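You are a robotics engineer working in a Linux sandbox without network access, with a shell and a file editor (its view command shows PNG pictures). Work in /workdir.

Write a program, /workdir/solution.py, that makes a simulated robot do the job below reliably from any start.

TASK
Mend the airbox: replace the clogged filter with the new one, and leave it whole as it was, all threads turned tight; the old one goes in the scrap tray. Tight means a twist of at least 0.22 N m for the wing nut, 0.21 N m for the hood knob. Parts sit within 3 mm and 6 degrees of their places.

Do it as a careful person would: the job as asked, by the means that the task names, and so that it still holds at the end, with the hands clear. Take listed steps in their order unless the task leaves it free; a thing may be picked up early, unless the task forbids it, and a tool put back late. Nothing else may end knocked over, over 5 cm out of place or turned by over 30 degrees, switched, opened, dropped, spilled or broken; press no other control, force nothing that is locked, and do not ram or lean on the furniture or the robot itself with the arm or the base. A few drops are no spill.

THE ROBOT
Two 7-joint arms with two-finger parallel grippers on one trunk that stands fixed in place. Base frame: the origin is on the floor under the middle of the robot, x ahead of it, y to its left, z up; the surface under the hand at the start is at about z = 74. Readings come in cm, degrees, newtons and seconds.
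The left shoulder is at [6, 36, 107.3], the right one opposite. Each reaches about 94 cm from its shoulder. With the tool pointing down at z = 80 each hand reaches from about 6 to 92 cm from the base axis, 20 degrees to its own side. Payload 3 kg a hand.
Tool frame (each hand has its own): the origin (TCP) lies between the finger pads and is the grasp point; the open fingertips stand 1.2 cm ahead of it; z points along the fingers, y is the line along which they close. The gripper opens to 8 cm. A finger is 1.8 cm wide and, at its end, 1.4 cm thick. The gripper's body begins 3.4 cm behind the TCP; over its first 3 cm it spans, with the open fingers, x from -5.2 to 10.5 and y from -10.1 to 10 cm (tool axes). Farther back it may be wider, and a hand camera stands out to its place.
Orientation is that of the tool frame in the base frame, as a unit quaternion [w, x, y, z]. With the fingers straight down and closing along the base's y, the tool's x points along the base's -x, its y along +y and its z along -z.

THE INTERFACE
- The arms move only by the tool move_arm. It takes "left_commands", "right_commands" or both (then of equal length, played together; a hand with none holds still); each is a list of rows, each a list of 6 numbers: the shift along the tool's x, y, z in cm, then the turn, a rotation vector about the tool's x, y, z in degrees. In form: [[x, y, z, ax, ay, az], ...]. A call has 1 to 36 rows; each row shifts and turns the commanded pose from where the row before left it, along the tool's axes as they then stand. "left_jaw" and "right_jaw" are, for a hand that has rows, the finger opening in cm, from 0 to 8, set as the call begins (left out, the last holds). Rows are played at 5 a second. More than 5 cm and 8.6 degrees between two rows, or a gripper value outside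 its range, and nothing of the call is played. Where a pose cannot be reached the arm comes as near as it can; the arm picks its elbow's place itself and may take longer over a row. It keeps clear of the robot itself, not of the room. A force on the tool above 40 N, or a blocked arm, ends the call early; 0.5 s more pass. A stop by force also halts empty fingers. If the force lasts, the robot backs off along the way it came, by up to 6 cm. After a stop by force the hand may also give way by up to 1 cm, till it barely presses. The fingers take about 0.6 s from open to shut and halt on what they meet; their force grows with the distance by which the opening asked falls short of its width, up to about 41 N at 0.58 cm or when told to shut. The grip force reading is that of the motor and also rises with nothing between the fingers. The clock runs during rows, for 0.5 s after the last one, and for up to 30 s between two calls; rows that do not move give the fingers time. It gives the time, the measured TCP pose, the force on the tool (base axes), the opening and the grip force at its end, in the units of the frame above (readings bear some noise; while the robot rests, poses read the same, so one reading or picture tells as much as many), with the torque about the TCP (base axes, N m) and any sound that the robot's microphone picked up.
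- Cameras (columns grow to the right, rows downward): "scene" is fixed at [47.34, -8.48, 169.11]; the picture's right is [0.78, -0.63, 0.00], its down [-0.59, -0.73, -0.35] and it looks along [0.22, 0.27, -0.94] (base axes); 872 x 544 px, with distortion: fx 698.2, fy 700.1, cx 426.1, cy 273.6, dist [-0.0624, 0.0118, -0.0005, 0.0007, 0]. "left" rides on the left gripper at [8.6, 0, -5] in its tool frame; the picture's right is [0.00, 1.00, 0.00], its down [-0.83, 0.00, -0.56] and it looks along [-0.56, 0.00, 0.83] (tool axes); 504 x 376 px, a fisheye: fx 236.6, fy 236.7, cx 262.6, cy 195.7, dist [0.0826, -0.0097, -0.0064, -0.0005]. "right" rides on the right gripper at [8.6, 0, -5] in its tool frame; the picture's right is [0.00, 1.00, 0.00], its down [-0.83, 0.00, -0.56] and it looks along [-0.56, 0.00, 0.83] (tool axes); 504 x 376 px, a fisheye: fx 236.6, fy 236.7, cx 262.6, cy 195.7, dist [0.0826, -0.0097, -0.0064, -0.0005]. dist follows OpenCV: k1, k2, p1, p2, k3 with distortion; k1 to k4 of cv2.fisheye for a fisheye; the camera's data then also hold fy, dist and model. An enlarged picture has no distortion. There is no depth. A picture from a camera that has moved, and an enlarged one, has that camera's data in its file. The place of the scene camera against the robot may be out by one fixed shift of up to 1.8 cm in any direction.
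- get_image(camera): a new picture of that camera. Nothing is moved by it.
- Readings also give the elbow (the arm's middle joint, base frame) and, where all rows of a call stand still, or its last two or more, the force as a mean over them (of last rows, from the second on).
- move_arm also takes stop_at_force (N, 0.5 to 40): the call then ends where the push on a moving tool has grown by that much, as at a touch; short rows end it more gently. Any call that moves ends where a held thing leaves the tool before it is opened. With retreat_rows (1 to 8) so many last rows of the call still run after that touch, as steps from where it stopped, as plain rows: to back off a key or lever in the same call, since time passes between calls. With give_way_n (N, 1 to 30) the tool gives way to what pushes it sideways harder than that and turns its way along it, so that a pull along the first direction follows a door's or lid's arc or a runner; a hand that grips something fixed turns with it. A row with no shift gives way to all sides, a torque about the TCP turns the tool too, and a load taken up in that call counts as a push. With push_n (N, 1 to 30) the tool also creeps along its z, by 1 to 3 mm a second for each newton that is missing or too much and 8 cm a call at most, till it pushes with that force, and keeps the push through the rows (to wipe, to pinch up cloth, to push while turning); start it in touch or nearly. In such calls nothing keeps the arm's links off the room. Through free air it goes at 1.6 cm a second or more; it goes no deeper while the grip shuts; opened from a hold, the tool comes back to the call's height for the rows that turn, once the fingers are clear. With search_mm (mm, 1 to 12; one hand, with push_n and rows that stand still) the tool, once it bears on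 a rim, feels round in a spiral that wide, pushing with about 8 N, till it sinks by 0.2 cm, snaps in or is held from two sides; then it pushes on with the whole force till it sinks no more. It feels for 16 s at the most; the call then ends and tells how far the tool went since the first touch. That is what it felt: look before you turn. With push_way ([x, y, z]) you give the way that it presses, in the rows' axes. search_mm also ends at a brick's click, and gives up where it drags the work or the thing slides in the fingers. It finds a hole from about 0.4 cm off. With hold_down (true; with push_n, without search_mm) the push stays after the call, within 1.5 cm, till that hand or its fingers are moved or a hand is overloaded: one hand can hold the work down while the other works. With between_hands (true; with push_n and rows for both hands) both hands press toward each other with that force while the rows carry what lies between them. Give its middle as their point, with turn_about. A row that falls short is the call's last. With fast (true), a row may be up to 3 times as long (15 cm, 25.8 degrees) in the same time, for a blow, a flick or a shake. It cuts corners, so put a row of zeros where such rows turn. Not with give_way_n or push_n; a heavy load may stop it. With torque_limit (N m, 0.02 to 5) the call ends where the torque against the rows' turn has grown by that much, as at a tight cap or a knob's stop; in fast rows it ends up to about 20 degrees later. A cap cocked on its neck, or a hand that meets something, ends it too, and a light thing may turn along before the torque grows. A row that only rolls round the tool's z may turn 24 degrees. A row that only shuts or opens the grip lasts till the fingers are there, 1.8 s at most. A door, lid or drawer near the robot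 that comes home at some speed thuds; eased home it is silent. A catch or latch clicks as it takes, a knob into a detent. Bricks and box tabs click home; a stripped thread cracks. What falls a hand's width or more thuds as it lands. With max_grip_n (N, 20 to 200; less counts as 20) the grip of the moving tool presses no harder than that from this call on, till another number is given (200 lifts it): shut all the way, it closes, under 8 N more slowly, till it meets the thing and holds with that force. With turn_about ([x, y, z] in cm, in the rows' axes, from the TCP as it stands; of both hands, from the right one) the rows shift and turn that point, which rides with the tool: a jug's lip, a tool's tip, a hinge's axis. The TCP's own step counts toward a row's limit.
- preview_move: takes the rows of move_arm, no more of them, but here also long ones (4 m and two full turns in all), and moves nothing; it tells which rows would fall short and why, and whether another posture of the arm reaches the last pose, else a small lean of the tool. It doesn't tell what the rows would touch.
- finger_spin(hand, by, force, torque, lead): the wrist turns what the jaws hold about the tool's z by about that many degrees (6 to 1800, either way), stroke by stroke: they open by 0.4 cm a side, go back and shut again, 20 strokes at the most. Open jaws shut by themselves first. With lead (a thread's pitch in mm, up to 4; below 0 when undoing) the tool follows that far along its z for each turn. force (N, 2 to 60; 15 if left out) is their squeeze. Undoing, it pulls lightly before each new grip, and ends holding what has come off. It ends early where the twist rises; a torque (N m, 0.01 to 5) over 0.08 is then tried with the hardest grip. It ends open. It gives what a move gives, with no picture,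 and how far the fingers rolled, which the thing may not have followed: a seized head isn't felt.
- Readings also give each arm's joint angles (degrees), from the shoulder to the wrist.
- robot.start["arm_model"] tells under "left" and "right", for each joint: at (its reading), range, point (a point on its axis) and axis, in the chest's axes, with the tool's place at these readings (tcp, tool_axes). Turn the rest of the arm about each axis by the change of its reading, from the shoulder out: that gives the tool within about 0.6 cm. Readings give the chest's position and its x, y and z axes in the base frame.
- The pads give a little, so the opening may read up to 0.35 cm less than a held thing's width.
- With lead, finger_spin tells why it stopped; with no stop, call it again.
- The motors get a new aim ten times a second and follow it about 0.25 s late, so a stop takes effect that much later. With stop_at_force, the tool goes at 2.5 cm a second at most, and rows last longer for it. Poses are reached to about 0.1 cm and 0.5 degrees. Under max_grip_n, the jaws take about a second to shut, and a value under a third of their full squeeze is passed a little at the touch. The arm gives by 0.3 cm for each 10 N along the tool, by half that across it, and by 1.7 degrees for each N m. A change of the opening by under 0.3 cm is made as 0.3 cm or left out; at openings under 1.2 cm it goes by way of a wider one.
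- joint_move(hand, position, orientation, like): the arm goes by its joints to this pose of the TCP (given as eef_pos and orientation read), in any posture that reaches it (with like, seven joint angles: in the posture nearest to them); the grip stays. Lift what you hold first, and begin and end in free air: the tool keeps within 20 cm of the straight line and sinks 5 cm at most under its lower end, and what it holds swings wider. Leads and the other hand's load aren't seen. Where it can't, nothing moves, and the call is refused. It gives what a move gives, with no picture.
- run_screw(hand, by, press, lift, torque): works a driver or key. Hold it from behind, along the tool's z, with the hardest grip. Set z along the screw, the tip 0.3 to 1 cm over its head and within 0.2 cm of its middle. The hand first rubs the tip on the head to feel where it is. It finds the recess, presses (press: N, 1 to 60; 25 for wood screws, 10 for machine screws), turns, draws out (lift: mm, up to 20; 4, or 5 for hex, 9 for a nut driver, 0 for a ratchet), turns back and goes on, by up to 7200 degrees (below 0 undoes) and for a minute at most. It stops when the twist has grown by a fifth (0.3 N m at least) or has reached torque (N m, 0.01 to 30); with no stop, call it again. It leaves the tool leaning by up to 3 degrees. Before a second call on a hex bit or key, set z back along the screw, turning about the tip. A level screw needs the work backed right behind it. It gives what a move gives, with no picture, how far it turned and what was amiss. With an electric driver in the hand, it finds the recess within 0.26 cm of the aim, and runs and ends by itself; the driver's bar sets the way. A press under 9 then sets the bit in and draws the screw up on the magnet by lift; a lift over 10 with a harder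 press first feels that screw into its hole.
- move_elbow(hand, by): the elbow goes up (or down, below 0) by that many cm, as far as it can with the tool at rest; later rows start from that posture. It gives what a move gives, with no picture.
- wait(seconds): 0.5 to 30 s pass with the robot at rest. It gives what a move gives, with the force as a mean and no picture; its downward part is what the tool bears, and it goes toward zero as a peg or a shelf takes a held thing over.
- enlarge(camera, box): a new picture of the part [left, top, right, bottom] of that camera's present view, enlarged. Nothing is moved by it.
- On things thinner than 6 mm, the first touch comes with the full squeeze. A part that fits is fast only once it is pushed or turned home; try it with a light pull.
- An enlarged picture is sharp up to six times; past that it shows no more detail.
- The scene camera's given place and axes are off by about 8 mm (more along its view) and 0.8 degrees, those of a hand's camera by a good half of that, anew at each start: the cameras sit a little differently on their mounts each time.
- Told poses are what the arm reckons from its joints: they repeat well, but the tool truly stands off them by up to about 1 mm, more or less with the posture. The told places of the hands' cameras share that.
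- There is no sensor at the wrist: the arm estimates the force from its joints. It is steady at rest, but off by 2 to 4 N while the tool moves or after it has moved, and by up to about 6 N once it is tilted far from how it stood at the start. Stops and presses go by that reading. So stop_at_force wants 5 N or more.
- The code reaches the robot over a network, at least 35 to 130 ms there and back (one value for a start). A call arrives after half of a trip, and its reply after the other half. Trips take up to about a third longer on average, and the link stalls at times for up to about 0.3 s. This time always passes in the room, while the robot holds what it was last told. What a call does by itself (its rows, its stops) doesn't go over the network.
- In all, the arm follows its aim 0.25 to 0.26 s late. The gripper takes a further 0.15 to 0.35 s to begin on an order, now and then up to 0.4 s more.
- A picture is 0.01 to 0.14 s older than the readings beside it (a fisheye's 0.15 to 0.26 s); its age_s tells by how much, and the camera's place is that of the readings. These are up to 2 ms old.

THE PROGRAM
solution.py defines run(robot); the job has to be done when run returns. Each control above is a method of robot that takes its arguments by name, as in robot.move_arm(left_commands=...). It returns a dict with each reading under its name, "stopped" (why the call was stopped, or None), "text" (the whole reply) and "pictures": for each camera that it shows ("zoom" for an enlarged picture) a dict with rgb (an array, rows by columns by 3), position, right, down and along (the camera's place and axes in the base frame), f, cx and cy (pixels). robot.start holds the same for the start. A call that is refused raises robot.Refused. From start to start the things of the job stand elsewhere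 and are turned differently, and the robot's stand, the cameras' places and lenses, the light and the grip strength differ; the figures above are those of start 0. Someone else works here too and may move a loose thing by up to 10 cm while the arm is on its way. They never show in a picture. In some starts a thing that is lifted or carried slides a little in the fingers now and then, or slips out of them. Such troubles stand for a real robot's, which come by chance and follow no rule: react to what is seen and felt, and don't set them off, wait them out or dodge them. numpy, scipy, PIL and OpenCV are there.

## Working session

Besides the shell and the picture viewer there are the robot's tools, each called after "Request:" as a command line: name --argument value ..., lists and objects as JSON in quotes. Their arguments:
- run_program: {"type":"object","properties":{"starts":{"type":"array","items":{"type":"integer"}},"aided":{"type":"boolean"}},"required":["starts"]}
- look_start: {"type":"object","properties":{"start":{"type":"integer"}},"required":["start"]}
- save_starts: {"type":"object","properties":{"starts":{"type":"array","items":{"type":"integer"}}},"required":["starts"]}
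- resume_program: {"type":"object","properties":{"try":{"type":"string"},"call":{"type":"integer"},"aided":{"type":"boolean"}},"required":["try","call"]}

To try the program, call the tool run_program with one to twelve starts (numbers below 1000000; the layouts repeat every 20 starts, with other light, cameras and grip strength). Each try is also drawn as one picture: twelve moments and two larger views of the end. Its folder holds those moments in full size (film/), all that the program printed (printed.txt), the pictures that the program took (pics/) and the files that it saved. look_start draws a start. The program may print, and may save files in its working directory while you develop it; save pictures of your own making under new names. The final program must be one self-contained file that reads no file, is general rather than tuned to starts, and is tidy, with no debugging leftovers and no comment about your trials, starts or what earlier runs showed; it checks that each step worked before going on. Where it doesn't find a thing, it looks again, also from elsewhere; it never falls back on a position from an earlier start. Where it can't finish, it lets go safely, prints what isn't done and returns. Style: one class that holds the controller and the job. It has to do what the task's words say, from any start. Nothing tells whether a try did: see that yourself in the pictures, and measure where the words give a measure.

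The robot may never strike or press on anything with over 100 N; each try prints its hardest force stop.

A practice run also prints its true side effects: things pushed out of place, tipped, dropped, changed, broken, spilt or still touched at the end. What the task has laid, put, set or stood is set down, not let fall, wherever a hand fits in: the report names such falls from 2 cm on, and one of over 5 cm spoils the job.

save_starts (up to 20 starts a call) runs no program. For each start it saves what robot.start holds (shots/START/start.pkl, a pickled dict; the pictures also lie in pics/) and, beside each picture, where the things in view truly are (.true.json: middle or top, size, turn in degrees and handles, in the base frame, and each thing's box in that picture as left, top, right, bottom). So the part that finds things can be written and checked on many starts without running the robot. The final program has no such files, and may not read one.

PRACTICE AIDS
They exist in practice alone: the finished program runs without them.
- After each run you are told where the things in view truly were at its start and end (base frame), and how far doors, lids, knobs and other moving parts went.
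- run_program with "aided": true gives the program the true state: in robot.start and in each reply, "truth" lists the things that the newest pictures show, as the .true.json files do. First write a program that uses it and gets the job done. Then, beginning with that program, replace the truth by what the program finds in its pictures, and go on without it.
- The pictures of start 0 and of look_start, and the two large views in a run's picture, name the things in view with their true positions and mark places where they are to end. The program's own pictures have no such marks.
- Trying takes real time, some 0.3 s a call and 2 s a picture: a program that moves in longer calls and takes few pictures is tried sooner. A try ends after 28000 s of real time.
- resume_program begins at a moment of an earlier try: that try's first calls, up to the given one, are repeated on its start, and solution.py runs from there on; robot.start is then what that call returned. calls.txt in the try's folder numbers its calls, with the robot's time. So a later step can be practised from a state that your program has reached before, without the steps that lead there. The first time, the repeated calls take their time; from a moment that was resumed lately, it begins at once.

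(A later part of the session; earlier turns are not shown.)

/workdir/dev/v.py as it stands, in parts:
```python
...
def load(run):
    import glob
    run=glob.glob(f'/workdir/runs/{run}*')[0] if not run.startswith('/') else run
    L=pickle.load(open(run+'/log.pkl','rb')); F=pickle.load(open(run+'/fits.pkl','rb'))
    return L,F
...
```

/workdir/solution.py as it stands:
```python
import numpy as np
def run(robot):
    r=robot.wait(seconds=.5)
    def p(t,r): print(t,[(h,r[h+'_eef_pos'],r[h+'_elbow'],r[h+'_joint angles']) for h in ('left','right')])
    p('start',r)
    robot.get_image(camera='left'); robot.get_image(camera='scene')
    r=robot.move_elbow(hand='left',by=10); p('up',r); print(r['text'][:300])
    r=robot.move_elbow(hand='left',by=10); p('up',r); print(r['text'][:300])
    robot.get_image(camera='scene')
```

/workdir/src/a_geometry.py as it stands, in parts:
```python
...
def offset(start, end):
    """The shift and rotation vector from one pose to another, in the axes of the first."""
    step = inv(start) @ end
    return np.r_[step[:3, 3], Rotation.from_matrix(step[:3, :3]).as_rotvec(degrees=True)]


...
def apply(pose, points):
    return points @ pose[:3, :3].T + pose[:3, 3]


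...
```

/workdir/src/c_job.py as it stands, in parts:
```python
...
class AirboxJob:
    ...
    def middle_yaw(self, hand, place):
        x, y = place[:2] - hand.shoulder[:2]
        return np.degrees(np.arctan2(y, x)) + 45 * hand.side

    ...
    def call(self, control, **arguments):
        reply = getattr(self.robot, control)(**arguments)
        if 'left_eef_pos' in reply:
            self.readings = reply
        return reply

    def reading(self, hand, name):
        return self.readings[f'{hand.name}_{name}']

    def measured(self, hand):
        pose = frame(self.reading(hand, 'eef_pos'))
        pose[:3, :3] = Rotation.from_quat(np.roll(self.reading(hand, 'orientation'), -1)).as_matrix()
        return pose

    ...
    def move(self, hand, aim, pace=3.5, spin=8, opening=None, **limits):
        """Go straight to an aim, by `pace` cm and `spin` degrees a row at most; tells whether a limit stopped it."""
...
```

View /tmp/m.png

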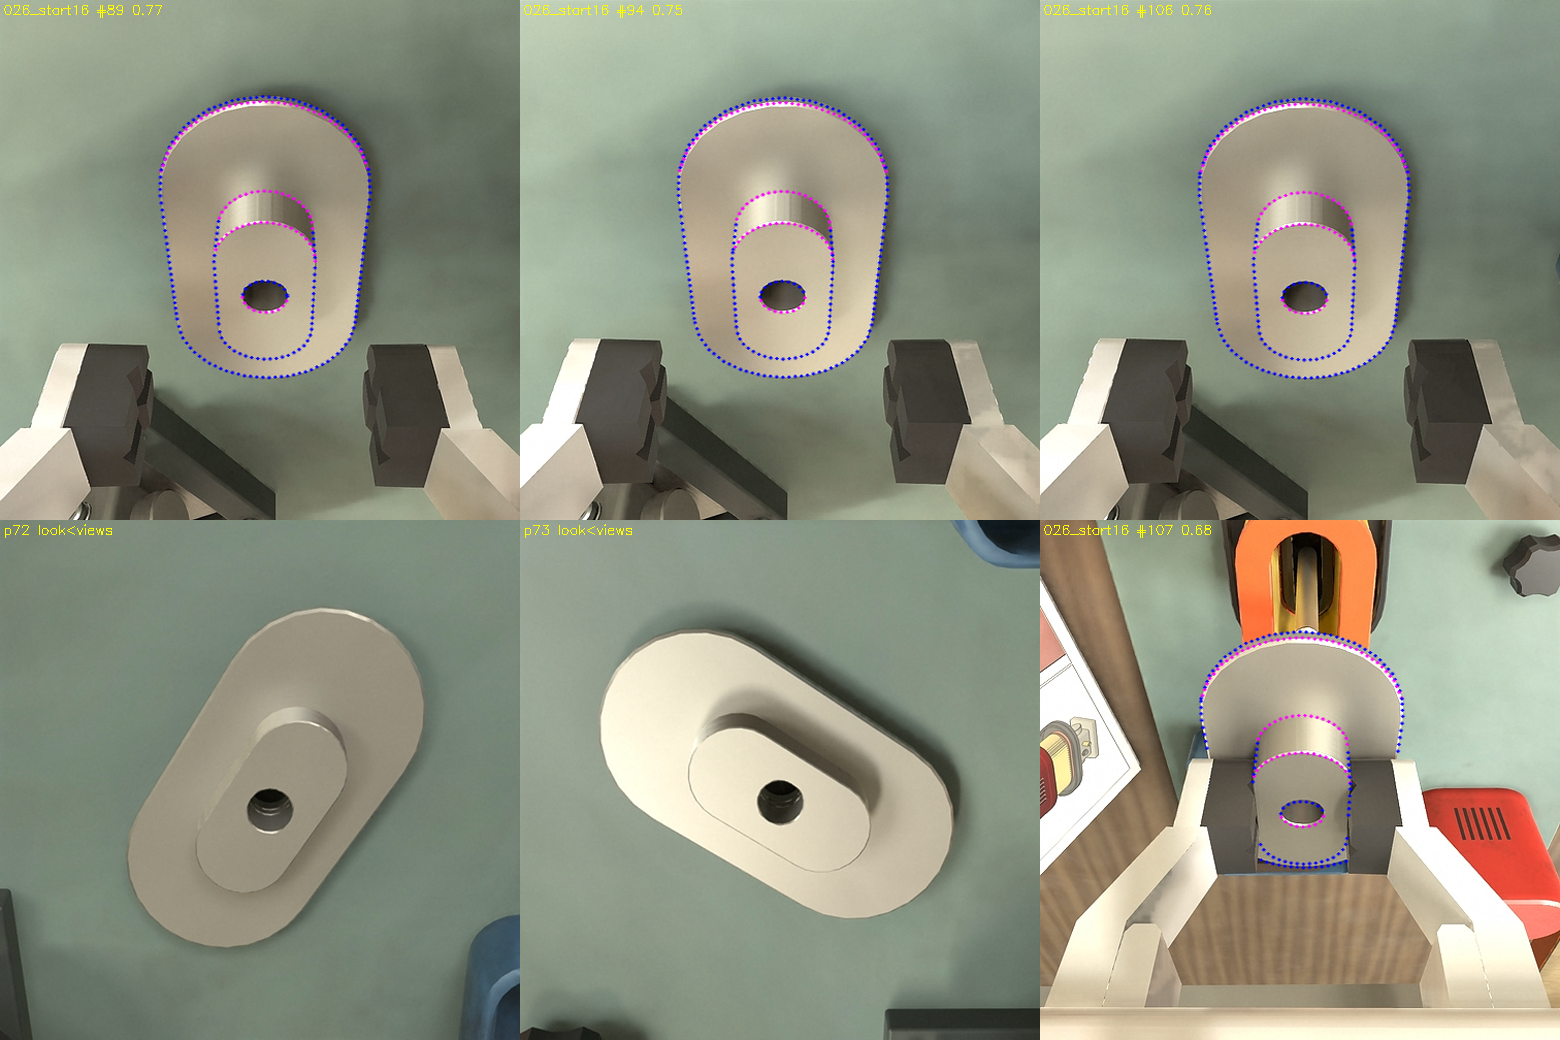

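```bash
cd /workdir; for s in 3 10; do echo == $s; cat runs/026_start$s/dev.txt | cut -c1-170 | grep -v "twist\|grip right hood knob\|grip left hood knob\|grip left wing\|grip right wing\|recognise\|calibrate\|stop: stopped"; done
```

```text
== 3
[0 0s 0r] STEP 0 find the airbox
      fit#0 sight_hood HOOD [1] m 0.83 [69.66  4.96 79.83] yaw 89.7 tilt 0.1
   touch 87.55 guess 87.34372519556425 [-2.1, -0.5, -0.1]
   survey [69.98  5.07 75.45] 90.45924271349472 err [-0.02  0.07  0.1 ] yaw 0 tilt 0/0 [ 0.14  0.13  0.27 -0.1  -0.17 -0.16] [-0.1   0.15 -0.18  0.79 -0.22 -0.13]
[39 61s 57r] STEP 1 find the scrap tray
   found scrap tray [ 2.45 21.52 -0.26] err [-0.07  0.09 -0.21] yaw 0 tilt 0/0 | base 
[51 76s 78r] STEP 2 find the new filter
   found new filter [ -0.5  -13.95  -0.12] err [-0.02  0.02 -0.07] yaw 0 tilt 0/0 | base 
[63 103s 107r] STEP 3 take off the hood knob
   found hood knob [-0.02 -0.01 12.02] err [-0.04  0.05 -0.03] yaw 8 tilt 0/0 | base err [ 0.07 -0.12  0.16] yaw 2 tilt 0/0
      fit#28 comes_free HOOD [22] m 0.80 [69.91  5.08 79.6 ] yaw 91.3 tilt 0.0
      fit#29 comes_free HOOD [23] m 0.81 [69.88  5.07 79.61] yaw 91.3 tilt 0.0
      fit#30 check_hold KNOB [24] m 0.74 [58.29  4.97 79.31] yaw -120.1 tilt 0.7
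   hold hood knob change [ 0.21 -0.    0.06 -0.08 -0.45  0.18] err [-0.13 -0.04  0.03] yaw 9 tilt 1/0
   release hood knob [58.72  4.98 76.89  0.57  0.46 -0.11] [-11.54   0.09  -0.11] F [-0.2, -0.8, 1.7]
[137 305s 322r] STEP 3 take off the hood knob
   found hood knob [-11.35  -0.07  -0.02] err [-0.07 -0.    0.03] yaw 7 tilt 0/0 | base 
[144 314s 332r] STEP 4 take off the hood
   found hood [-0.04 -0.01  4.12] err [ 0.04 -0.04  0.02] yaw 0 tilt 0/0 | base err [ 0.01 -0.2   0.17] yaw 1 tilt 0/0
      fit#37 pick HOOD [29] m 0.85 [69.94  5.06 79.57] yaw 90.9 tilt 0.2
   grip left hood [ 69.94   5.06  85.37 -88.9    0.     0.  ] e [0.03 0.01 0.  ] w 5.76 h 4.12
      fit#38 check_hold HOOD [30] m 0.69 [58.28 24.97 79.41] yaw 179.5 tilt 0.2
   hold hood change [ 0.01  0.02  0.02 -0.04  0.23  0.27] err [ 0.    0.01 -0.02] yaw 1 tilt 0/0
   release hood [58.37 24.92 81.19  0.23 -0.23 -0.12] [-11.66  20.03  -0.22] F [0.7, -0.5, 1.6]
[164 357s 391r] STEP 4 take off the hood
   found hood [-11.65  19.86   0.02] err [0.03 0.02 0.12] yaw 0 tilt 0/0 | base 
[171 365s 400r] STEP 5 take off the wing nut
   found wing nut [-0.01 -0.01  9.9 ] err [-0.03 -0.04  0.  ] yaw -1 tilt 0/0 | base err [ 0.08 -0.12  0.17] yaw 2 tilt 0/0
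[209 459s 502r]   !! the fingers did not close squarely on the wing nut
[209 459s 502r] STEP 5 take off the wing nut
   found wing nut [-0.05 -0.06 10.22] err [-0.07  0.01  0.02] yaw 1 tilt 0/0 | base err [ 0.07 -0.09  0.15] yaw 2 tilt 0/0
      fit#49 comes_free PLATE [37] m 0.68 [69.84  5.14 83.7 ] yaw 90.1 tilt 0.1
      fit#50 comes_free PLATE [38] m 0.76 [69.93  5.11 83.7 ] yaw 89.9 tilt 0.0
      fit#51 check_hold NUT [39] m 0.67 [58.51 -2.47 79.17] yaw 0.7 tilt 1.0
   hold wing nut change [-0.05  0.05  0.23  0.67  0.89 -0.9 ] err [ 0.11  0.06 -0.1 ] yaw -4 tilt 1/0
   release wing nut [58.42 -2.5  76.97 -1.27 -0.91  0.58] [-11.61  -7.36  -0.26] F [0.1, -0.5, -0.3]
[271 596s 620r] STEP 5 take off the wing nut
   found wing nut [-11.65  -7.52   0.01] err [0.03 0.04 0.11] yaw -0 tilt 0/0 | base 
[279 612s 634r] STEP 6 take off the retaining plate
   found retaining plate [-0.07 -0.04  8.3 ] err [ 0.01 -0.07 -0.05] yaw 0 tilt 0/0 | base err [ 0.08 -0.09  0.13] yaw 2 tilt 0/0
      fit#58 pick PLATE [44] m 0.75 [69.91  4.99 83.74] yaw 88.8 tilt 0.1
   grip left retaining plate [ 69.91   5.03  85.75 -90.92   0.    -0.  ] e [ 0.01 -0.05  0.02] w 1.9 h 8.30
      fit#59 check_hold PLATE [45] m 0.70 [ 58.68 -12.53  79.33] yaw 179.9 tilt 0.5
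   hold retaining plate change [-0.06  0.02  0.05 -0.17 -0.44 -0.09] err [ 0.08 -0.02 -0.07] yaw -0 tilt 1/0
   release retaining plate [ 58.7  -12.63  77.38   0.11   0.46  -0.11] [-11.27 -17.52  -0.24] F [1.4, -0.6, -0.1]
[300 656s 686r] STEP 6 take off the retaining plate
   found retaining plate [-11.43 -17.61  -0.05] err [0.05 0.06 0.  ] yaw 0 tilt 0/0 | base 
[308 672s 699r] STEP 7 put the old filter in the tray
   found scrap tray [ 2.44 21.48 -0.22] err [-0.09  0.04 -0.17] yaw 0 tilt 0/0 | base 
   found old filter [-0.13 -0.07  4.08] err [-0.05 -0.   -0.07] yaw 0 tilt 0/0 | base err [0.09 0.07 0.17] yaw 1 tilt 0/0
      fit#68 pick FILTER [52] m 0.87 [69.83  4.87 79.52] yaw 89.9 tilt 0.1
   grip left old filter [ 69.85   6.2   83.23 -89.74 -25.    -0.  ] e [-0.09  0.02 -0.03] w 4.37 h 4.08
      fit#69 check_hold FILTER [53] m 0.58 [72.1  26.51 79.63] yaw 30.2 tilt 1.1
   hold old filter change [-0.26  0.01  0.15 -0.35  1.38  0.19] err [-0.24 -0.19 -0.17] yaw 0 tilt 1/0
   release old filter [  73.57   27.38   79.47 -148.89  -26.49   -1.03] [ 2.24 21.53  0.21] F [0.1, -1.4, 2.0]
[335 732s 758r] STEP 7 put the old filter in the tray
   found scrap tray [ 2.45 21.51 -0.27] err [-0.07  0.08 -0.22] yaw 0 tilt 0/0 | base 
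   found old filter [ 2.48 21.68  0.29] err [-0.04 -0.05 -0.06] yaw 0 tilt 0/0 | base 
[348 752s 777r] STEP 8 fit the new filter
   found new filter [ -0.5  -13.94   0.  ] err [-0.02  0.02  0.05] yaw 0 tilt 0/0 | base 
      fit#78 pick FILTER [62] m 0.59 [69.6  -8.95 75.35] yaw 150.3 tilt 0.3
   grip left new filter [ 68.44  -8.28  79.15 -29.92 -25.     0.  ] e [ 0.08  0.02 -0.1 ] w 4.36 h 0.00
      fit#79 check_hold FILTER [63] m 0.55 [70.02  5.04 89.57] yaw 90.1 tilt 1.3
   hold new filter change [-0.09 -0.01  0.11  0.08  1.41 -0.11] err [ 0.05 -0.11 -0.06] yaw 0 tilt 1/0
   release new filter [ 70.07   6.36  83.31 -89.89 -26.42   0.22] [0.1  0.05 4.28] F [-1.0, -1.4, -0.3]
[376 814s 832r] STEP 8 fit the new filter
   found new filter [0.05 0.06 4.07] err [-0.07  0.03 -0.08] yaw -0 tilt 0/0 | base err [0.1  0.04 0.03] yaw -0 tilt 0/0
[383 822s 842r] STEP 9 fit the retaining plate
   found retaining plate [-11.44 -17.62  -0.06] err [ 0.04  0.05 -0.01] yaw -0 tilt 0/0 | base 
      fit#86 pick PLATE [68] m 0.06 [ 59.03 -12.33  75.41] yaw 179.5 tilt 0.0
[395 853s 868r]   !! the retaining plate is no longer where it was
[395 853s 868r] STEP 9 fit the retaining plate
   found retaining plate [ -6.53 -16.34  -0.05] err [ 0.05  0.02 -0.01] yaw 0 tilt 0/0 | base 
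      fit#96 pick PLATE [83] m 0.70 [ 63.46 -11.3   75.32] yaw 179.5 tilt 0.2
   grip left retaining plate [ 63.45 -11.28  77.39  -1.     0.     0.  ] e [ 0.   -0.   -0.02] w 1.9 h -0.05
      fit#97 check_hold PLATE [84] m 0.79 [69.97  4.88 89.49] yaw 90.1 tilt 0.6
   hold retaining plate change [-0.14 -0.02  0.13  0.42 -0.34 -0.44] err [-0.03 -0.12 -0.11] yaw 0 tilt 1/0
   release retaining plate [ 69.99   5.11  85.76 -90.65   0.24   0.24] [-0.04 -0.07  8.23] F [0.3, -0.4, 0.3]
[454 963s 988r] STEP 9 fit the retaining plate
   found retaining plate [-0.1  -0.01  8.3 ] err [-0.02 -0.05 -0.05] yaw 1 tilt 0/0 | base err [ 0.06 -0.2   0.09] yaw 1 tilt 0/0
[461 971s 999r] STEP 10 fit the wing nut
   found wing nut [-11.67  -7.56   0.13] err [0.01 0.01 0.23] yaw -0 tilt 0/0 | base 
      fit#104 pick NUT [89] m 0.52 [58.17 -2.5  75.53] yaw 3.8 tilt 0.0
      fit#105 check_hold NUT [90] m 0.80 [70.02  4.94 89.41] yaw 1.0 tilt 1.3
   hold wing nut change [-0.09  0.    0.27 -0.29  1.02  0.18] err [ 0.03  0.03 -0.14] yaw -0 tilt 1/2
   release wing nut [70.02  4.91 87.3   1.37 -1.61  0.44] [ 0.04  0.02 10.29] F [-0.2, 1.3, 0.6]
[484 1020s 1041r] STEP 10 fit the wing nut
   found wing nut [-0.04 -0.   10.4 ] err [-0.06 -0.03 -0.  ] yaw 1 tilt 0/0 | base err [ 0.05 -0.08  0.11] yaw 2 tilt 0/0
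[491 1028s 1049r] STEP 11 tighten the wing nut
   found wing nut [-0.07 -0.   10.44] err [-0.09 -0.04  0.04] yaw 0 tilt 0/0 | base err [ 0.02 -0.07  0.06] yaw 1 tilt 0/0
   found wing nut [-0.04 -0.06  9.95] err [-0.06  0.01  0.05] yaw -0 tilt 0/0 | base err [ 0.1  -0.08  0.09] yaw 3 tilt 0/0
[562 1212s 1210r] STEP 12 fit the hood
   found hood [-11.66  19.82   0.01] err [ 0.02 -0.01  0.11] yaw 0 tilt 0/0 | base 
      fit#120 pick HOOD [99] m 0.84 [58.29 24.88 75.41] yaw -179.8 tilt 0.0
   grip left hood [58.32 24.89 81.26  0.06 -0.   -0.  ] e [0.02 0.05 0.03] w 5.76 h 0.01
      fit#121 check_hold HOOD [100] m 0.66 [70.05  4.76 89.58] yaw 92.3 tilt 0.3
   hold hood change [-0.08 -0.02  0.13 -0.01 -0.29 -0.56] err [-0.04 -0.12 -0.03] yaw 1 tilt 0/0
   release hood [ 70.07   4.98  85.49 -89.19  -0.     0.16] [-0.05 -0.02  4.03] F [-1.2, -2.0, 1.3]
[583 1254s 1252r] STEP 12 fit the hood
   found hood [ 0.05 -0.1   4.16] err [-0.07 -0.03  0.06] yaw 1 tilt 0/0 | base err [ 0.06 -0.17  0.18] yaw 3 tilt 0/0
[590 1262s 1261r] STEP 13 fit the hood knob
   found hood knob [-11.35  -0.09  -0.06] err [-0.08 -0.02 -0.01] yaw 7 tilt 0/0 | base 
      fit#128 pick KNOB [105] m 0.82 [58.52  4.95 75.45] yaw -60.2 tilt 0.1
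      fit#129 check_hold KNOB [106] m 0.70 [69.91  4.78 89.71] yaw -57.8 tilt 0.6
   hold hood knob change [ 0.16  0.01 -0.06 -0.14 -0.41 -0.39] err [-0.2  -0.03  0.03] yaw 7 tilt 1/0
      fit#130 check_hold KNOB [107] m 0.72 [70.01  4.8  89.31] yaw -58.2 tilt 0.5
   hold hood knob change [ 0.05  0.01  0.03  0.03  0.36 -0.17] err [-0.19  0.   -0.02] yaw 8 tilt 1/1
      fit#131 check_hold KNOB [108] m 0.70 [70.08  4.86 89.33] yaw -58.2 tilt 0.2
   hold hood knob change [ 0.    0.04 -0.    0.01  0.02 -0.07] err [-0.23 -0.02  0.  ] yaw 8 tilt 0/0
      fit#132 check_hold KNOB [109] m 0.71 [70.29  4.74 89.29] yaw -57.3 tilt 0.8
   hold hood knob change [-0.02 -0.02 -0.03 -0.05 -0.28 -0.31] err [-0.23  0.05  0.08] yaw 8 tilt 1/1
   release hood knob [70.09  4.87 89.72  0.8   0.46  0.12] [-0.13  0.07 12.79] F [0.0, -1.5, 1.5]
[625 1316s 1313r] STEP 13 fit the hood knob
   found hood knob [-0.03 -0.03 12.52] err [-0.05  0.04 -0.03] yaw 8 tilt 0/0 | base err [ 0.06 -0.18  0.21] yaw 3 tilt 0/0
[632 1324s 1321r] STEP 14 tighten the hood knob
   found hood knob [-0.06 -0.06 12.49] err [-0.08  0.01 -0.06] yaw 8 tilt 0/0 | base err [ 0.1  -0.11  0.24] yaw 3 tilt 0/0
   found hood knob [-0.03 -0.05 12.  ] err [-0.05  0.01 -0.05] yaw 8 tilt 0/0 | base err [ 0.02 -0.14  0.2 ] yaw 2 tilt 0/0
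[688 1485s 1533r] STEP 15 check that the old filter is still in the tray
   found scrap tray [ 2.41 21.5  -0.28] err [-0.11  0.07 -0.23] yaw 0 tilt 0/0 | base 
   found old filter [ 2.48 21.64  0.31] err [-0.04  0.01 -0.04] yaw 0 tilt 0/0 | base 
[701 1509s 1561r] END
== 10
[0 0s 0r] STEP 0 find the airbox
      fit#0 sight_hood HOOD [1] m 0.85 [60.07 10.19 79.66] yaw 89.1 tilt 0.3
   touch 87.55 guess 88.3883739710339 [-1.4, 2.1, 0.0]
   survey [59.91  9.96 75.45] 89.82367887848585 err [-0.09 -0.04  0.1 ] yaw -0 tilt 0/0 [-0.04 -0.22 -0.22 -0.28 -0.24 -0.15] [ 0.03 -0.1   1.13  0.34 -0.04 -0.04]
[39 58s 56r] STEP 1 find the scrap tray
   found scrap tray [ 2.47 21.55 -0.24] err [-0.12  0.02 -0.19] yaw -0 tilt 0/0 | base 
[51 73s 77r] STEP 2 find the new filter
   found new filter [  8.55 -17.66  -0.07] err [-0.04  0.   -0.02] yaw -0 tilt 0/0 | base 
[63 96s 102r] STEP 3 take off the hood knob
   found hood knob [ 0.01  0.03 12.01] err [-0.08 -0.01 -0.04] yaw 7 tilt 0/0 | base err [ 0.02 -0.19  0.16] yaw 1 tilt 0/0
      fit#28 comes_free HOOD [22] m 0.78 [59.89  9.96 79.55] yaw 89.4 tilt 0.0
      fit#29 comes_free HOOD [23] m 0.78 [59.91  9.95 79.53] yaw 89.3 tilt 0.0
      fit#30 check_hold KNOB [24] m 0.64 [48.11  9.98 79.36] yaw -118.6 tilt 0.2
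   hold hood knob change [ 0.3   0.01  0.04  0.09 -0.36 -0.98] err [-0.19 -0.02  0.08] yaw 5 tilt 0/0
   release hood knob [48.74  9.91 76.92 -0.69  0.35  0.34] [-11.59   0.11  -0.11] F [-1.2, 0.4, 2.1]
[137 290s 305r] STEP 3 take off the hood knob
   found hood knob [-11.37  -0.03  -0.03] err [-0.07  0.04  0.03] yaw 6 tilt 0/0 | base 
[144 299s 314r] STEP 4 take off the hood
   found hood [ 0.   -0.03  4.14] err [-0.09  0.04  0.04] yaw -0 tilt 0/0 | base err [-0.06 -0.17  0.24] yaw 1 tilt 0/0
      fit#37 pick HOOD [29] m 0.84 [59.98  9.97 79.62] yaw 88.2 tilt 0.2
   grip right hood [59.91  9.94 85.39 88.57  0.    0.  ] e [-0.04  0.04  0.13] w 5.78 h 4.14
      fit#38 check_hold HOOD [30] m 0.75 [48.28 -9.91 79.52] yaw -0.6 tilt 0.6
   hold hood change [-0.01  0.    0.05 -0.07  0.42  0.45] err [ 0.01 -0.02 -0.06] yaw -1 tilt 1/0
   release hood [48.31 -9.94 81.37  0.11 -0.57  0.57] [-11.66 -19.73  -0.28] F [-0.8, -1.1, 0.9]
[165 344s 374r] STEP 4 take off the hood
   found hood [-11.69 -19.9    0.04] err [-0.08 -0.03  0.15] yaw -1 tilt 0/0 | base 
[172 352s 385r] STEP 5 take off the wing nut
   found wing nut [-0.04  0.01  9.88] err [-0.13 -0.03 -0.01] yaw 1 tilt 0/0 | base err [-0.03 -0.1   0.22] yaw 2 tilt 0/0
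[216 461s 495r]   !! the fingers did not close squarely on the wing nut
[216 461s 495r] STEP 5 take off the wing nut
   found wing nut [-0.01  0.04 10.28] err [-0.1   0.01  0.08] yaw 1 tilt 0/0 | base err [-0.03 -0.16  0.23] yaw 2 tilt 0/0
      fit#49 comes_free PLATE [37] m 0.84 [59.74  9.99 83.78] yaw 88.4 tilt 0.0
      fit#50 comes_free PLATE [38] m 0.78 [59.81 10.02 83.77] yaw 88.3 tilt 0.1
      fit#51 check_hold NUT [39] m 0.75 [48.57 19.96 79.18] yaw -179.4 tilt 0.9
   hold wing nut change [-0.23  0.03  0.21  0.24  1.11 -0.33] err [ 0.2   0.05 -0.07] yaw -2 tilt 1/0
   release wing nut [48.22 19.98 76.88 -0.   -1.38  0.11] [-11.51  10.16  -0.33] F [-0.4, 1.2, 1.5]
[276 600s 606r] STEP 5 take off the wing nut
   found wing nut [-11.81   9.98  -0.02] err [-0.1  -0.06  0.08] yaw 0 tilt 0/0 | base 
[284 615s 618r] STEP 6 take off the retaining plate
   found retaining plate [-0.1   0.05  8.35] err [-0.09  0.01  0.  ] yaw -0 tilt 0/0 | base err [-0.   -0.1   0.19] yaw 1 tilt 0/0
      fit#58 pick PLATE [44] m 0.79 [59.81  9.97 83.76] yaw 88.5 tilt 0.1
   grip left retaining plate [ 59.81  10.01  85.8  -91.08   0.    -0.  ] e [-0.04 -0.   -0.05] w 1.91 h 8.35
      fit#59 check_hold PLATE [45] m 0.76 [48.52 30.07 79.31] yaw 179.2 tilt 0.6
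   hold retaining plate change [ 0.03  0.03  0.05 -0.04 -0.47  0.26] err [ 0.02 -0.04 -0.08] yaw 0 tilt 1/0
   release retaining plate [48.58 30.08 77.41 -0.46  0.35  0.34] [-11.36  20.22  -0.26] F [0.9, 0.8, 1.7]
[304 653s 663r] STEP 6 take off the retaining plate
   found retaining plate [-11.55  20.08  -0.11] err [-0.04 -0.06 -0.05] yaw -0 tilt 0/0 | base 
[311 662s 673r] STEP 7 put the old filter in the tray
   found scrap tray [ 2.47 21.56 -0.26] err [-0.12  0.02 -0.2 ] yaw -0 tilt 0/0 | base 
   found old filter [-0.16  0.07  4.07] err [-0.05 -0.06 -0.08] yaw 0 tilt 0/0 | base err [-0.06 -0.01  0.17] yaw 1 tilt 0/0
      fit#68 pick FILTER [52] m 0.86 [59.76  9.96 79.53] yaw 89.8 tilt 0.3
   grip left old filter [ 59.75  11.24  83.22 -89.86 -25.    -0.  ] e [ 0.   -0.01 -0.01] w 4.36 h 4.07
      fit#69 check_hold FILTER [53] m 0.84 [62.43 31.47 79.61] yaw 149.8 tilt 0.2
   hold old filter change [-0.04 -0.   -0.05 -0.37 -0.36  0.19] err [ 0.11 -0.03 -0.02] yaw -0 tilt 0/0
   release old filter [ 61.35  32.13  79.4  -30.03 -25.18  -0.67] [ 2.48 21.51  0.16] F [0.0, 0.7, 1.0]
[337 715s 732r] STEP 7 put the old filter in the tray
   found scrap tray [ 2.47 21.57 -0.21] err [-0.12  0.03 -0.16] yaw -0 tilt 0/0 | base 
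   found old filter [ 2.25 21.5   0.32] err [-0.04 -0.03 -0.03] yaw -0 tilt 0/0 | base 
[350 733s 750r] STEP 8 fit the new filter
   found new filter [  8.55 -17.66  -0.08] err [-0.05  0.01 -0.02] yaw -0 tilt 0/0 | base 
      fit#78 pick FILTER [62] m 0.69 [68.46 -7.53 75.35] yaw 98.9 tilt 0.5
   grip right new filter [ 68.63  -8.88  79.08  98.7  -25.    -0.  ] e [-0.07 -0.02  0.08] w 4.36 h -0.08
      fit#79 check_hold FILTER [63] m 0.53 [59.84 10.17 89.82] yaw 91.2 tilt 0.7
   hold new filter change [-0.07 -0.   -0.02 -0.18 -0.79  0.09] err [0.07 0.11 0.01] yaw -0 tilt 1/0
   release new filter [ 59.95   8.78  83.41  90.97 -24.24  -0.29] [-0.05  0.02  4.27] F [-1.6, 0.7, 1.8]
[377 786s 799r] STEP 8 fit the new filter
   found new filter [-0.11 -0.03  4.05] err [-0.1  -0.07 -0.1 ] yaw -0 tilt 0/0 | base err [-0.08 -0.08  0.02] yaw 1 tilt 0/0
[385 800s 811r] STEP 9 fit the retaining plate
   found retaining plate [-11.54  20.1   -0.09] err [-0.03 -0.04 -0.04] yaw -0 tilt 0/0 | base 
      fit#86 pick PLATE [68] m 0.74 [48.41 30.08 75.31] yaw 179.5 tilt 0.0
   grip left retaining plate [48.37 30.06 77.36 -0.28  0.    0.  ] e [-0.17  0.03  0.06] w 1.91 h -0.09
      fit#87 check_hold PLATE [69] m 0.72 [59.77  9.74 89.59] yaw 91.2 tilt 0.7
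   hold retaining plate change [-0.15 -0.04  0.06  0.42 -0.39 -0.08] err [-0.03 -0.17 -0.12] yaw 1 tilt 1/0
   release retaining plate [ 59.91  10.14  85.84 -89.67   0.65   0.16] [-0.06 -0.09  8.3 ] F [1.5, 1.4, 1.4]
[406 838s 851r] STEP 9 fit the retaining plate
   found retaining plate [-0.04 -0.06  8.28] err [-0.04  0.01 -0.07] yaw 0 tilt 0/0 | base err [ 0.03 -0.13  0.02] yaw 1 tilt 0/0
[413 846s 861r] STEP 10 fit the wing nut
   found wing nut [-11.79   9.95  -0.06] err [-0.08 -0.09  0.04] yaw 0 tilt 0/0 | base 
      fit#94 pick NUT [74] m 0.68 [48.15 19.98 75.34] yaw -177.5 tilt 0.0
      fit#95 check_hold NUT [75] m 0.80 [59.9   9.95 89.53] yaw -179.0 tilt 1.0
   hold wing nut change [-0.12  0.02  0.13 -0.32  0.71  0.09] err [ 0.   -0.04 -0.13] yaw -0 tilt 1/1
   release wing nut [59.78  9.94 87.33  1.03 -0.57  0.22] [ 0.01  0.1  10.33] F [0.8, 1.2, 1.3]
[433 881s 897r] STEP 10 fit the wing nut
   found wing nut [-0.01  0.07 10.35] err [-0.11  0.03 -0.05] yaw -0 tilt 0/0 | base err [-0.02 -0.03  0.04] yaw 1 tilt 0/0
[440 889s 907r] STEP 11 tighten the wing nut
   found wing nut [-0.03  0.07 10.4 ] err [-0.12  0.03  0.01] yaw 0 tilt 0/0 | base err [-0.09 -0.11  0.09] yaw 2 tilt 0/0
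   found wing nut [-0.    0.02  9.96] err [-0.1  -0.02  0.06] yaw -0 tilt 0/0 | base err [-0.04 -0.17  0.08] yaw 2 tilt 0/0
[513 1071s 1119r] STEP 12 fit the hood
   found hood [-11.67 -19.87   0.06] err [-0.07 -0.01  0.17] yaw -0 tilt 0/0 | base 
      fit#110 pick HOOD [84] m 0.77 [48.13 -9.96 75.42] yaw -0.1 tilt 0.1
   grip left hood [48.23 -9.91 81.32 -0.49  0.    0.  ] e [ 0.08 -0.08 -0.05] w 5.78 h 0.06
      fit#111 check_hold HOOD [85] m 0.74 [59.84  9.72 89.52] yaw -87.8 tilt 0.6
   hold hood change [-0.02 -0.07  0.2   0.47  0.06 -0.8 ] err [-0.01  0.01 -0.04] yaw -0 tilt 1/0
      fit#112 check_hold HOOD [86] m 0.77 [59.95  9.78 81.03] yaw -88.7 tilt 0.2
   hold hood change [ 0.01  0.   -0.02 -0.14  0.07  0.24] err [-0.05 -0.03 -0.03] yaw 0 tilt 0/0
      fit#113 check_hold HOOD [87] m 0.79 [59.96  9.8  81.37] yaw -88.7 tilt 0.2
   hold hood change [-0.02 -0.01  0.01  0.01  0.02 -0.05] err [-0.03 -0.03 -0.1 ] yaw 0 tilt 0/0
      fit#114 check_hold HOOD [88] m 0.79 [60.12  9.78 81.02] yaw -88.8 tilt 0.3
   hold hood change [ 0.04 -0.01  0.   -0.03 -0.04 -0.17] err [-0.08  0.01 -0.04] yaw 0 tilt 0/0
      fit#115 check_hold HOOD [89] m 0.78 [59.88  9.72 81.  ] yaw -89.0 tilt 0.2
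   hold hood change [-0.04  0.   -0.   -0.03  0.02  0.17] err [-0.03  0.   -0.06] yaw -0 tilt 0/0
   release hood [ 60.04   9.89  85.48 -89.35   0.32   0.49] [0.01 0.14 4.05] F [-0.2, 0.6, 1.5]
[556 1143s 1177r] STEP 12 fit the hood
   found hood [ 0.03 -0.02  4.15] err [-0.06 -0.06  0.05] yaw -1 tilt 0/0 | base err [-0.01 -0.21  0.14] yaw 2 tilt 0/0
[563 1150s 1186r] STEP 13 fit the hood knob
   found hood knob [-11.38  -0.04  -0.02] err [-0.07  0.02  0.03] yaw 7 tilt 0/0 | base 
      fit#122 pick KNOB [94] m 0.89 [48.42  9.94 75.47] yaw -58.0 tilt 0.0
      fit#123 check_hold KNOB [95] m 0.73 [59.82  9.84 89.63] yaw -58.2 tilt 0.3
   hold hood knob change [ 0.16  0.02 -0.    0.16 -0.28 -0.13] err [-0.27 -0.06  0.04] yaw 7 tilt 0/0
      fit#124 check_hold KNOB [96] m 0.73 [60.    9.84 89.31] yaw -58.1 tilt 0.4
   hold hood knob change [-0.01 -0.   -0.01  0.03  0.21 -0.17] err [-0.29  0.04  0.  ] yaw 7 tilt 0/0
      fit#125 check_hold KNOB [97] m 0.73 [59.9   9.82 89.29] yaw -58.5 tilt 0.4
   hold hood knob change [ 0.04  0.    0.03 -0.03  0.07 -0.06] err [-0.3   0.01 -0.02] yaw 8 tilt 0/1
      fit#126 check_hold KNOB [98] m 0.75 [60.1   9.78 89.29] yaw -58.0 tilt 0.4
   hold hood knob change [-0.02  0.    0.    0.02 -0.04 -0.02] err [-0.21 -0.02 -0.02] yaw 7 tilt 0/0
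      fit#127 check_hold KNOB [99] m 0.75 [59.86  9.78 89.3 ] yaw -58.4 tilt 0.3
   hold hood knob change [ 0.01 -0.01  0.    0.05  0.12 -0.1 ] err [-0.25 -0.02 -0.02] yaw 8 tilt 0/0
      fit#128 check_hold KNOB [100] m 0.71 [59.99  9.89 89.27] yaw -58.3 tilt 0.3
   hold hood knob change [-0.01  0.01  0.01  0.   -0.15 -0.02] err [-0.31 -0.03 -0.04] yaw 8 tilt 0/1
      fit#129 check_hold KNOB [101] m 0.72 [48.35 10.05 79.54] yaw -60.0 tilt 0.5
   hold hood knob change [-0.01  0.   -0.02 -0.12  0.12 -0.08] err [-0.26  0.05  0.04] yaw 7 tilt 1/1
   release hood knob [48.47 10.03 76.91 -0.46  0.    0.11] [-11.65   0.27  -0.13] F [0.2, 0.4, 2.3]
[617 1229s 1264r]   !! the hood knob did not go home
[617 1229s 1264r] STEP 13 fit the hood knob
   found hood knob [-11.41   0.09   0.01] err [-0.11 -0.05  0.07] yaw 7 tilt 0/0 | base 
      fit#134 pick KNOB [106] m 0.86 [48.46 10.07 75.51] yaw -0.2 tilt 0.0
      fit#135 check_hold KNOB [107] m 0.73 [59.81 10.07 89.65] yaw 0.8 tilt 0.5
   hold hood knob change [ 0.08 -0.03 -0.01  0.15  0.29 -0.48] err [-0.19 -0.03  0.05] yaw 7 tilt 1/1
   release hood knob [60.   10.14 89.8   0.   -0.92 -0.46] [-0.04 -0.04 12.79] F [-0.8, -0.8, 1.0]
[645 1276s 1302r] STEP 13 fit the hood knob
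   found hood knob [-0.02  0.01 12.49] err [-0.11 -0.03 -0.06] yaw 7 tilt 0/0 | base err [-0.03 -0.19  0.24] yaw 1 tilt 0/0
[653 1290s 1313r] STEP 14 tighten the hood knob
   found hood knob [-0.01  0.01 12.49] err [-0.11 -0.03 -0.06] yaw 7 tilt 0/0 | base err [ 0.02 -0.17  0.2 ] yaw 1 tilt 0/0
   found hood knob [-0.02  0.05 12.02] err [-0.11  0.01 -0.03] yaw 7 tilt 0/0 | base err [-0.02 -0.19  0.23] yaw 2 tilt 0/0
[709 1451s 1557r] STEP 15 check that the old filter is still in the tray
   found scrap tray [ 2.46 21.54 -0.24] err [-0.14  0.   -0.19] yaw -0 tilt 0/0 | base 
   found old filter [ 2.25 21.49  0.3 ] err [-0.05 -0.05 -0.05] yaw -0 tilt 0/0 | base 
[722 1475s 1584r] END
```

```bash
cd /workdir; ls runs/026_start1 runs/026_start1/film runs/027_start1; python3 - <<'E'
import pickle,json,glob,numpy as np
for s in range(20):
    d=pickle.load(open(f'shots/{s}/start.pkl','rb'))
    T={}
    for f in glob.glob(f'shots/{s}/pics/*.true.json'):
        j=json.load(open(f))
        for t in (j if isinstance(j,list) else j.get('things',[])): T[t['name']]=t
    b=T.get('airbox base',{}).get('centre')
    print(s,d['left_eef_pos'],d['right_eef_pos'],b,[(k,v.get('centre') or v.get('top'),v.get('size')) for k,v in T.items() if k not in('airbox base','hood knob','red airbox hood','wing nut','filter retaining plate','clogged filter','new filter','scrap tray') and 'leaflet' not in k and 'board' not in k])
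E
```

```text
runs/026_start1:
calls.txt
dev.txt
film
film.png
fits.pkl
log.pkl
moves.txt
pics
printed.txt
solution.py
state_0000.pkl
state_0039.pkl
state_0052.pkl
state_0053.pkl
state_0054.pkl
state_0055.pkl
state_0056.pkl
state_0057.pkl
state_0058.pkl
state_0059.pkl
state_0060.pkl
state_0061.pkl

runs/026_start1/film:
00_0s.png
01_7s.png
02_12s.png
03_30s.png
04_37s.png
05_55s.png
06_60s.png
07_71s.png
08_78s.png
09_90s.png
10_95s.png
11_103s.png

runs/027_start1:
calls.txt
film
film.png
pics
printed.txt
solution.py
0 [54.02, 35.73, 114.47] [50.21, -12.6, 105.94] [65.0, 10.0, 81.9] []
1 [61.29, 16.2, 110.71] [54.06, -33.64, 115.25] [50.0, -10.0, 81.9] []
2 [52.24, 22.77, 113.78] [51.36, -31.57, 115.03] None []
3 [51.31, 32.56, 106.55] [60.27, -13.23, 109.65] [70.0, 5.0, 81.9] []
4 [54.47, 35.41, 109.1] [52.47, -22.58, 112.16] None []
5 [63.0, 22.08, 112.23] [46.46, -24.36, 107.41] [60.0, -10.0, 81.9] []
6 [54.23, 16.93, 106.04] [44.84, -32.12, 105.1] [70.0, -10.0, 81.9] []
7 [54.4, 15.35, 110.38] [50.92, -28.53, 106.58] [50.0, -5.0, 81.9] []
8 [61.17, 12.36, 108.87] [49.32, -25.77, 112.82] [70.0, -10.0, 81.9] []
9 [58.36, 21.43, 111.4] [57.39, -29.22, 109.3] [50.0, -5.0, 81.9] []
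10 [52.57, 33.71, 112.26] [57.18, -13.05, 113.88] [60.0, 10.0, 81.9] []
11 [59.98, 26.79, 114.23] [48.01, -19.54, 105.34] [65.0, -5.0, 81.9] []
12 [57.32, 36.83, 112.68] [55.69, -18.07, 114.0] None []
13 [58.94, 26.53, 107.2] [63.16, -24.53, 112.6] [70.0, 0.0, 81.9] []
14 [54.77, 35.99, 106.53] [40.52, -6.5, 106.81] [60.0, 10.0, 81.9] []
15 [60.22, 25.85, 111.04] [54.9, -14.84, 114.41] [65.0, 5.0, 81.9] []
16 [60.59, 32.59, 107.29] [48.05, -24.32, 105.22] [65.0, 0.0, 81.9] []
17 [47.47, 24.1, 108.06] [55.52, -14.74, 113.28] [55.0, 5.0, 81.9] []
18 [43.84, 26.77, 112.34] [49.8, -14.87, 113.96] [55.0, 5.0, 81.9] []
19 [33.26, 4.51, 113.75] [56.94, -29.39, 112.38] [50.0, -10.0, 81.9] []
```

View /workdir/runs/026_start1/film.png

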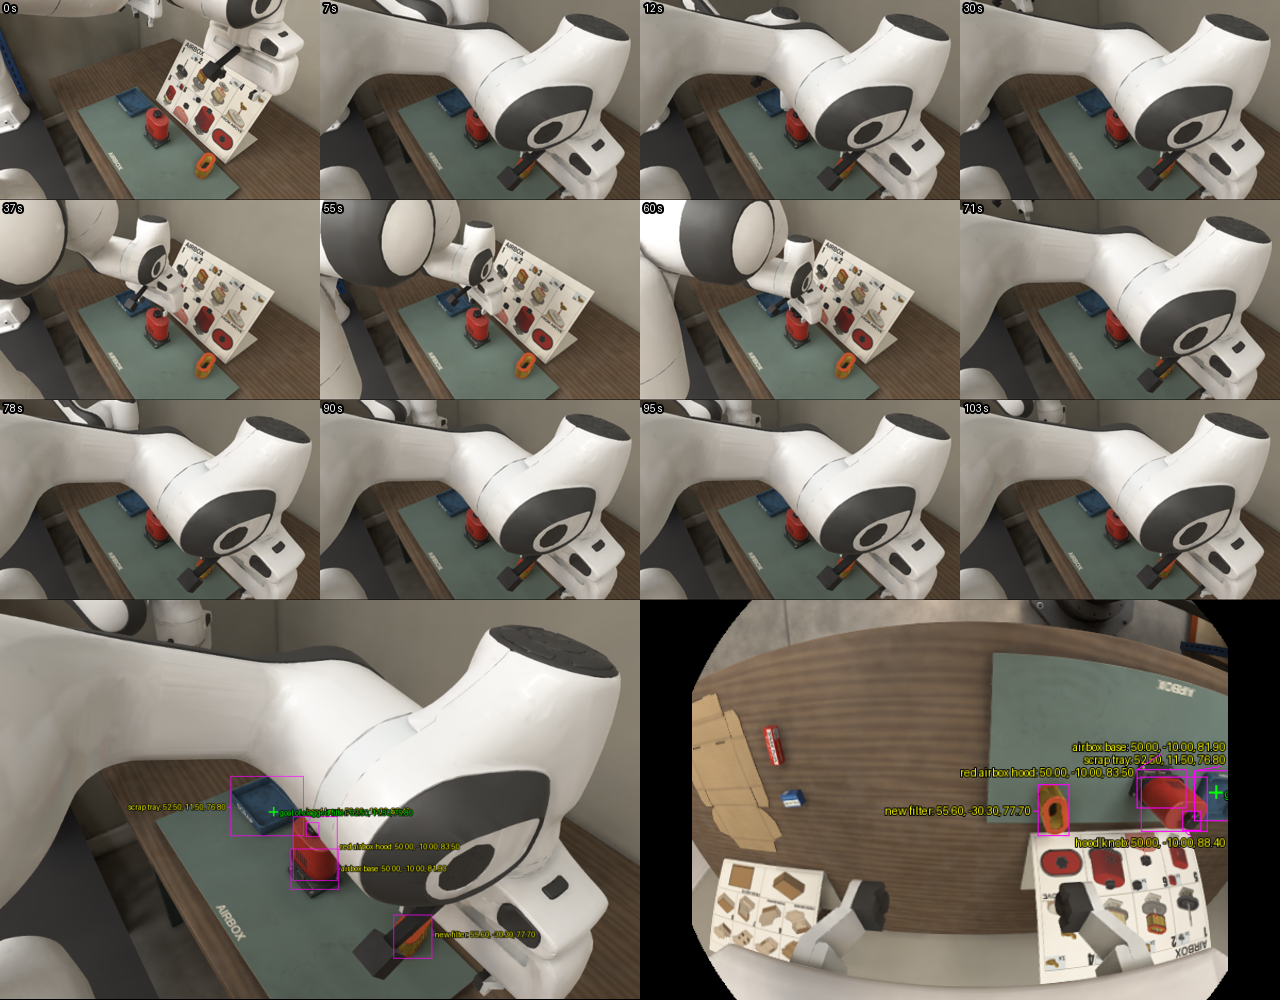

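```bash
cd /workdir; python3 - <<'E'
import pickle
d=pickle.load(open('shots/1/start.pkl','rb'))
import pprint; pprint.pprint(d['arm_model'],width=200)
E
cat src/a_geometry.py src/b_vision.py src/c_job.py > solution.py; cat >> solution.py <<'E'

np.set_printoptions(precision=1, suppress=True, linewidth=200)
class P(AirboxJob):
    def show(s,h,tag):
        e=np.array(s.reading(h,'elbow')); w=apply(s.measured(h),np.array([0,0,-20.7]))
        ax=(w-h.shoulder)/norm(w-h.shoulder); up=np.array([0,0,1.])-ax[2]*ax; up/=norm(up); side=np.cross(up,ax)
        print('%5.0f'%s.readings['t'],h.name[0],tag,h.aim[:4],'elb',e,'sw %.0f'%np.degrees(np.arctan2((e-h.shoulder)@side,(e-h.shoulder)@up)),np.round(s.reading(h,'joint angles')).astype(int),flush=True)
    def go(s,h,*a,**k):
        try: s.move(h,np.array([*a,0,0],float),**k)
        except InterruptedError as e: print('!!',e)
        s.show(h,'go')
    def up(s,h,by=10):
        r=s.call('move_elbow',hand=h.name,by=by); s.show(h,'UP'); print('     e',offset(h.ordered,s.measured(h)).round(2).tolist(),r['text'][:100].replace('\n',' '))
def run(robot):
    s=P(robot)
    for h in (s.right,s.left):
        sg=-h.side
        s.show(h,'start')
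        s.go(h,42,sg*36,108,0); s.up(h)
    for h in (s.right,s.left):
        sg=-h.side
        m=s.middle_yaw(h,np.array([48,-10,0]))
        s.go(h,48,-10,104,0)
        for k in range(2):
            s.go(h,48,-10,104,m+120,spin=20); s.go(h,48,-10,104,m,spin=20); s.go(h,48,-10,104,m-120,spin=20); s.go(h,48,-10,104,m,spin=20)
        s.up(h)
        for k in range(2):
            s.go(h,48,-10,104,m+120); s.go(h,48,-10,104,m); s.go(h,48,-10,104,m-120); s.go(h,48,-10,104,m)
        s.go(h,48,-10,104,m+120); s.go(h,42,sg*36,108,0); s.up(h); s.up(h)
        s.go(h,48,-10,104,m-120); s.go(h,42,sg*36,108,0); s.up(h); s.up(h)
        s.go(h,42,sg*20,104,-90); s.go(h,48,-10,104,0); s.go(h,42,sg*36,108,0); s.up(h)
E
```

```text
{'left': {'at': [12.96, 5.49, 7.04, 106.3, -0.77, 68.28, 20.27],
          'axis': [[0.0, 0.0, -1.0], [0.2243, 0.9745, 0.0], [-0.0932, 0.0215, -0.9954], [0.3415, 0.9398, -0.0117], [-0.8715, 0.3213, 0.3705], [0.3462, 0.9381, 0.0008], [0.0001, -0.0008, 1.0]],
          'point': [[6.0, 36.0, 0.0], [6.0, 36.0, 0.0], [8.95, 35.32, 31.46], [16.66, 32.51, 30.67], [53.03, 19.21, 24.11], [53.03, 19.21, 24.11], [61.28, 16.17, 13.4]],
          'range': [[-164.0, 164.0], [-99.0, 99.0], [-164.0, 164.0], [6.0, 174.0], [-164.0, 164.0], [-33.0, 179.0], [-209.0, 119.0]],
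          'slides': [False, False, False, False, False, False, False],
          'tcp': [61.28, 16.18, 3.4],
          'tool_axes': [[-1.0, -0.0001, 0.0001], [-0.0001, 1.0, 0.0008], [-0.0001, 0.0008, -1.0]]},
 'right': {'at': [2.41, -14.21, 0.38, 122.2, 0.04, 72.0, 2.68],
           'axis': [[0.0, 0.0, 1.0], [-0.0421, 0.9991, 0.0], [-0.2453, -0.0103, 0.9694], [-0.0485, 0.9988, -0.0016], [0.95, 0.0456, -0.3088], [-0.0482, 0.9988, -0.0009], [0.0003, -0.0009, -1.0]],
           'point': [[6.0, -36.0, 0.0], [6.0, -36.0, 0.0], [-1.75, -36.33, 30.63], [6.24, -35.94, 32.66], [45.26, -34.05, 28.65], [45.26, -34.05, 28.65], [54.06, -33.63, 17.95]],
           'range': [[-164.0, 164.0], [-99.0, 99.0], [-164.0, 164.0], [6.0, 174.0], [-164.0, 164.0], [-33.0, 179.0], [-209.0, 119.0]],
           'slides': [False, False, False, False, False, False, False],
           'tcp': [54.06, -33.64, 7.95],
           'tool_axes': [[-1.0, -0.0014, -0.0003], [-0.0014, 1.0, -0.0009], [0.0003, -0.0009, -1.0]]}}
```

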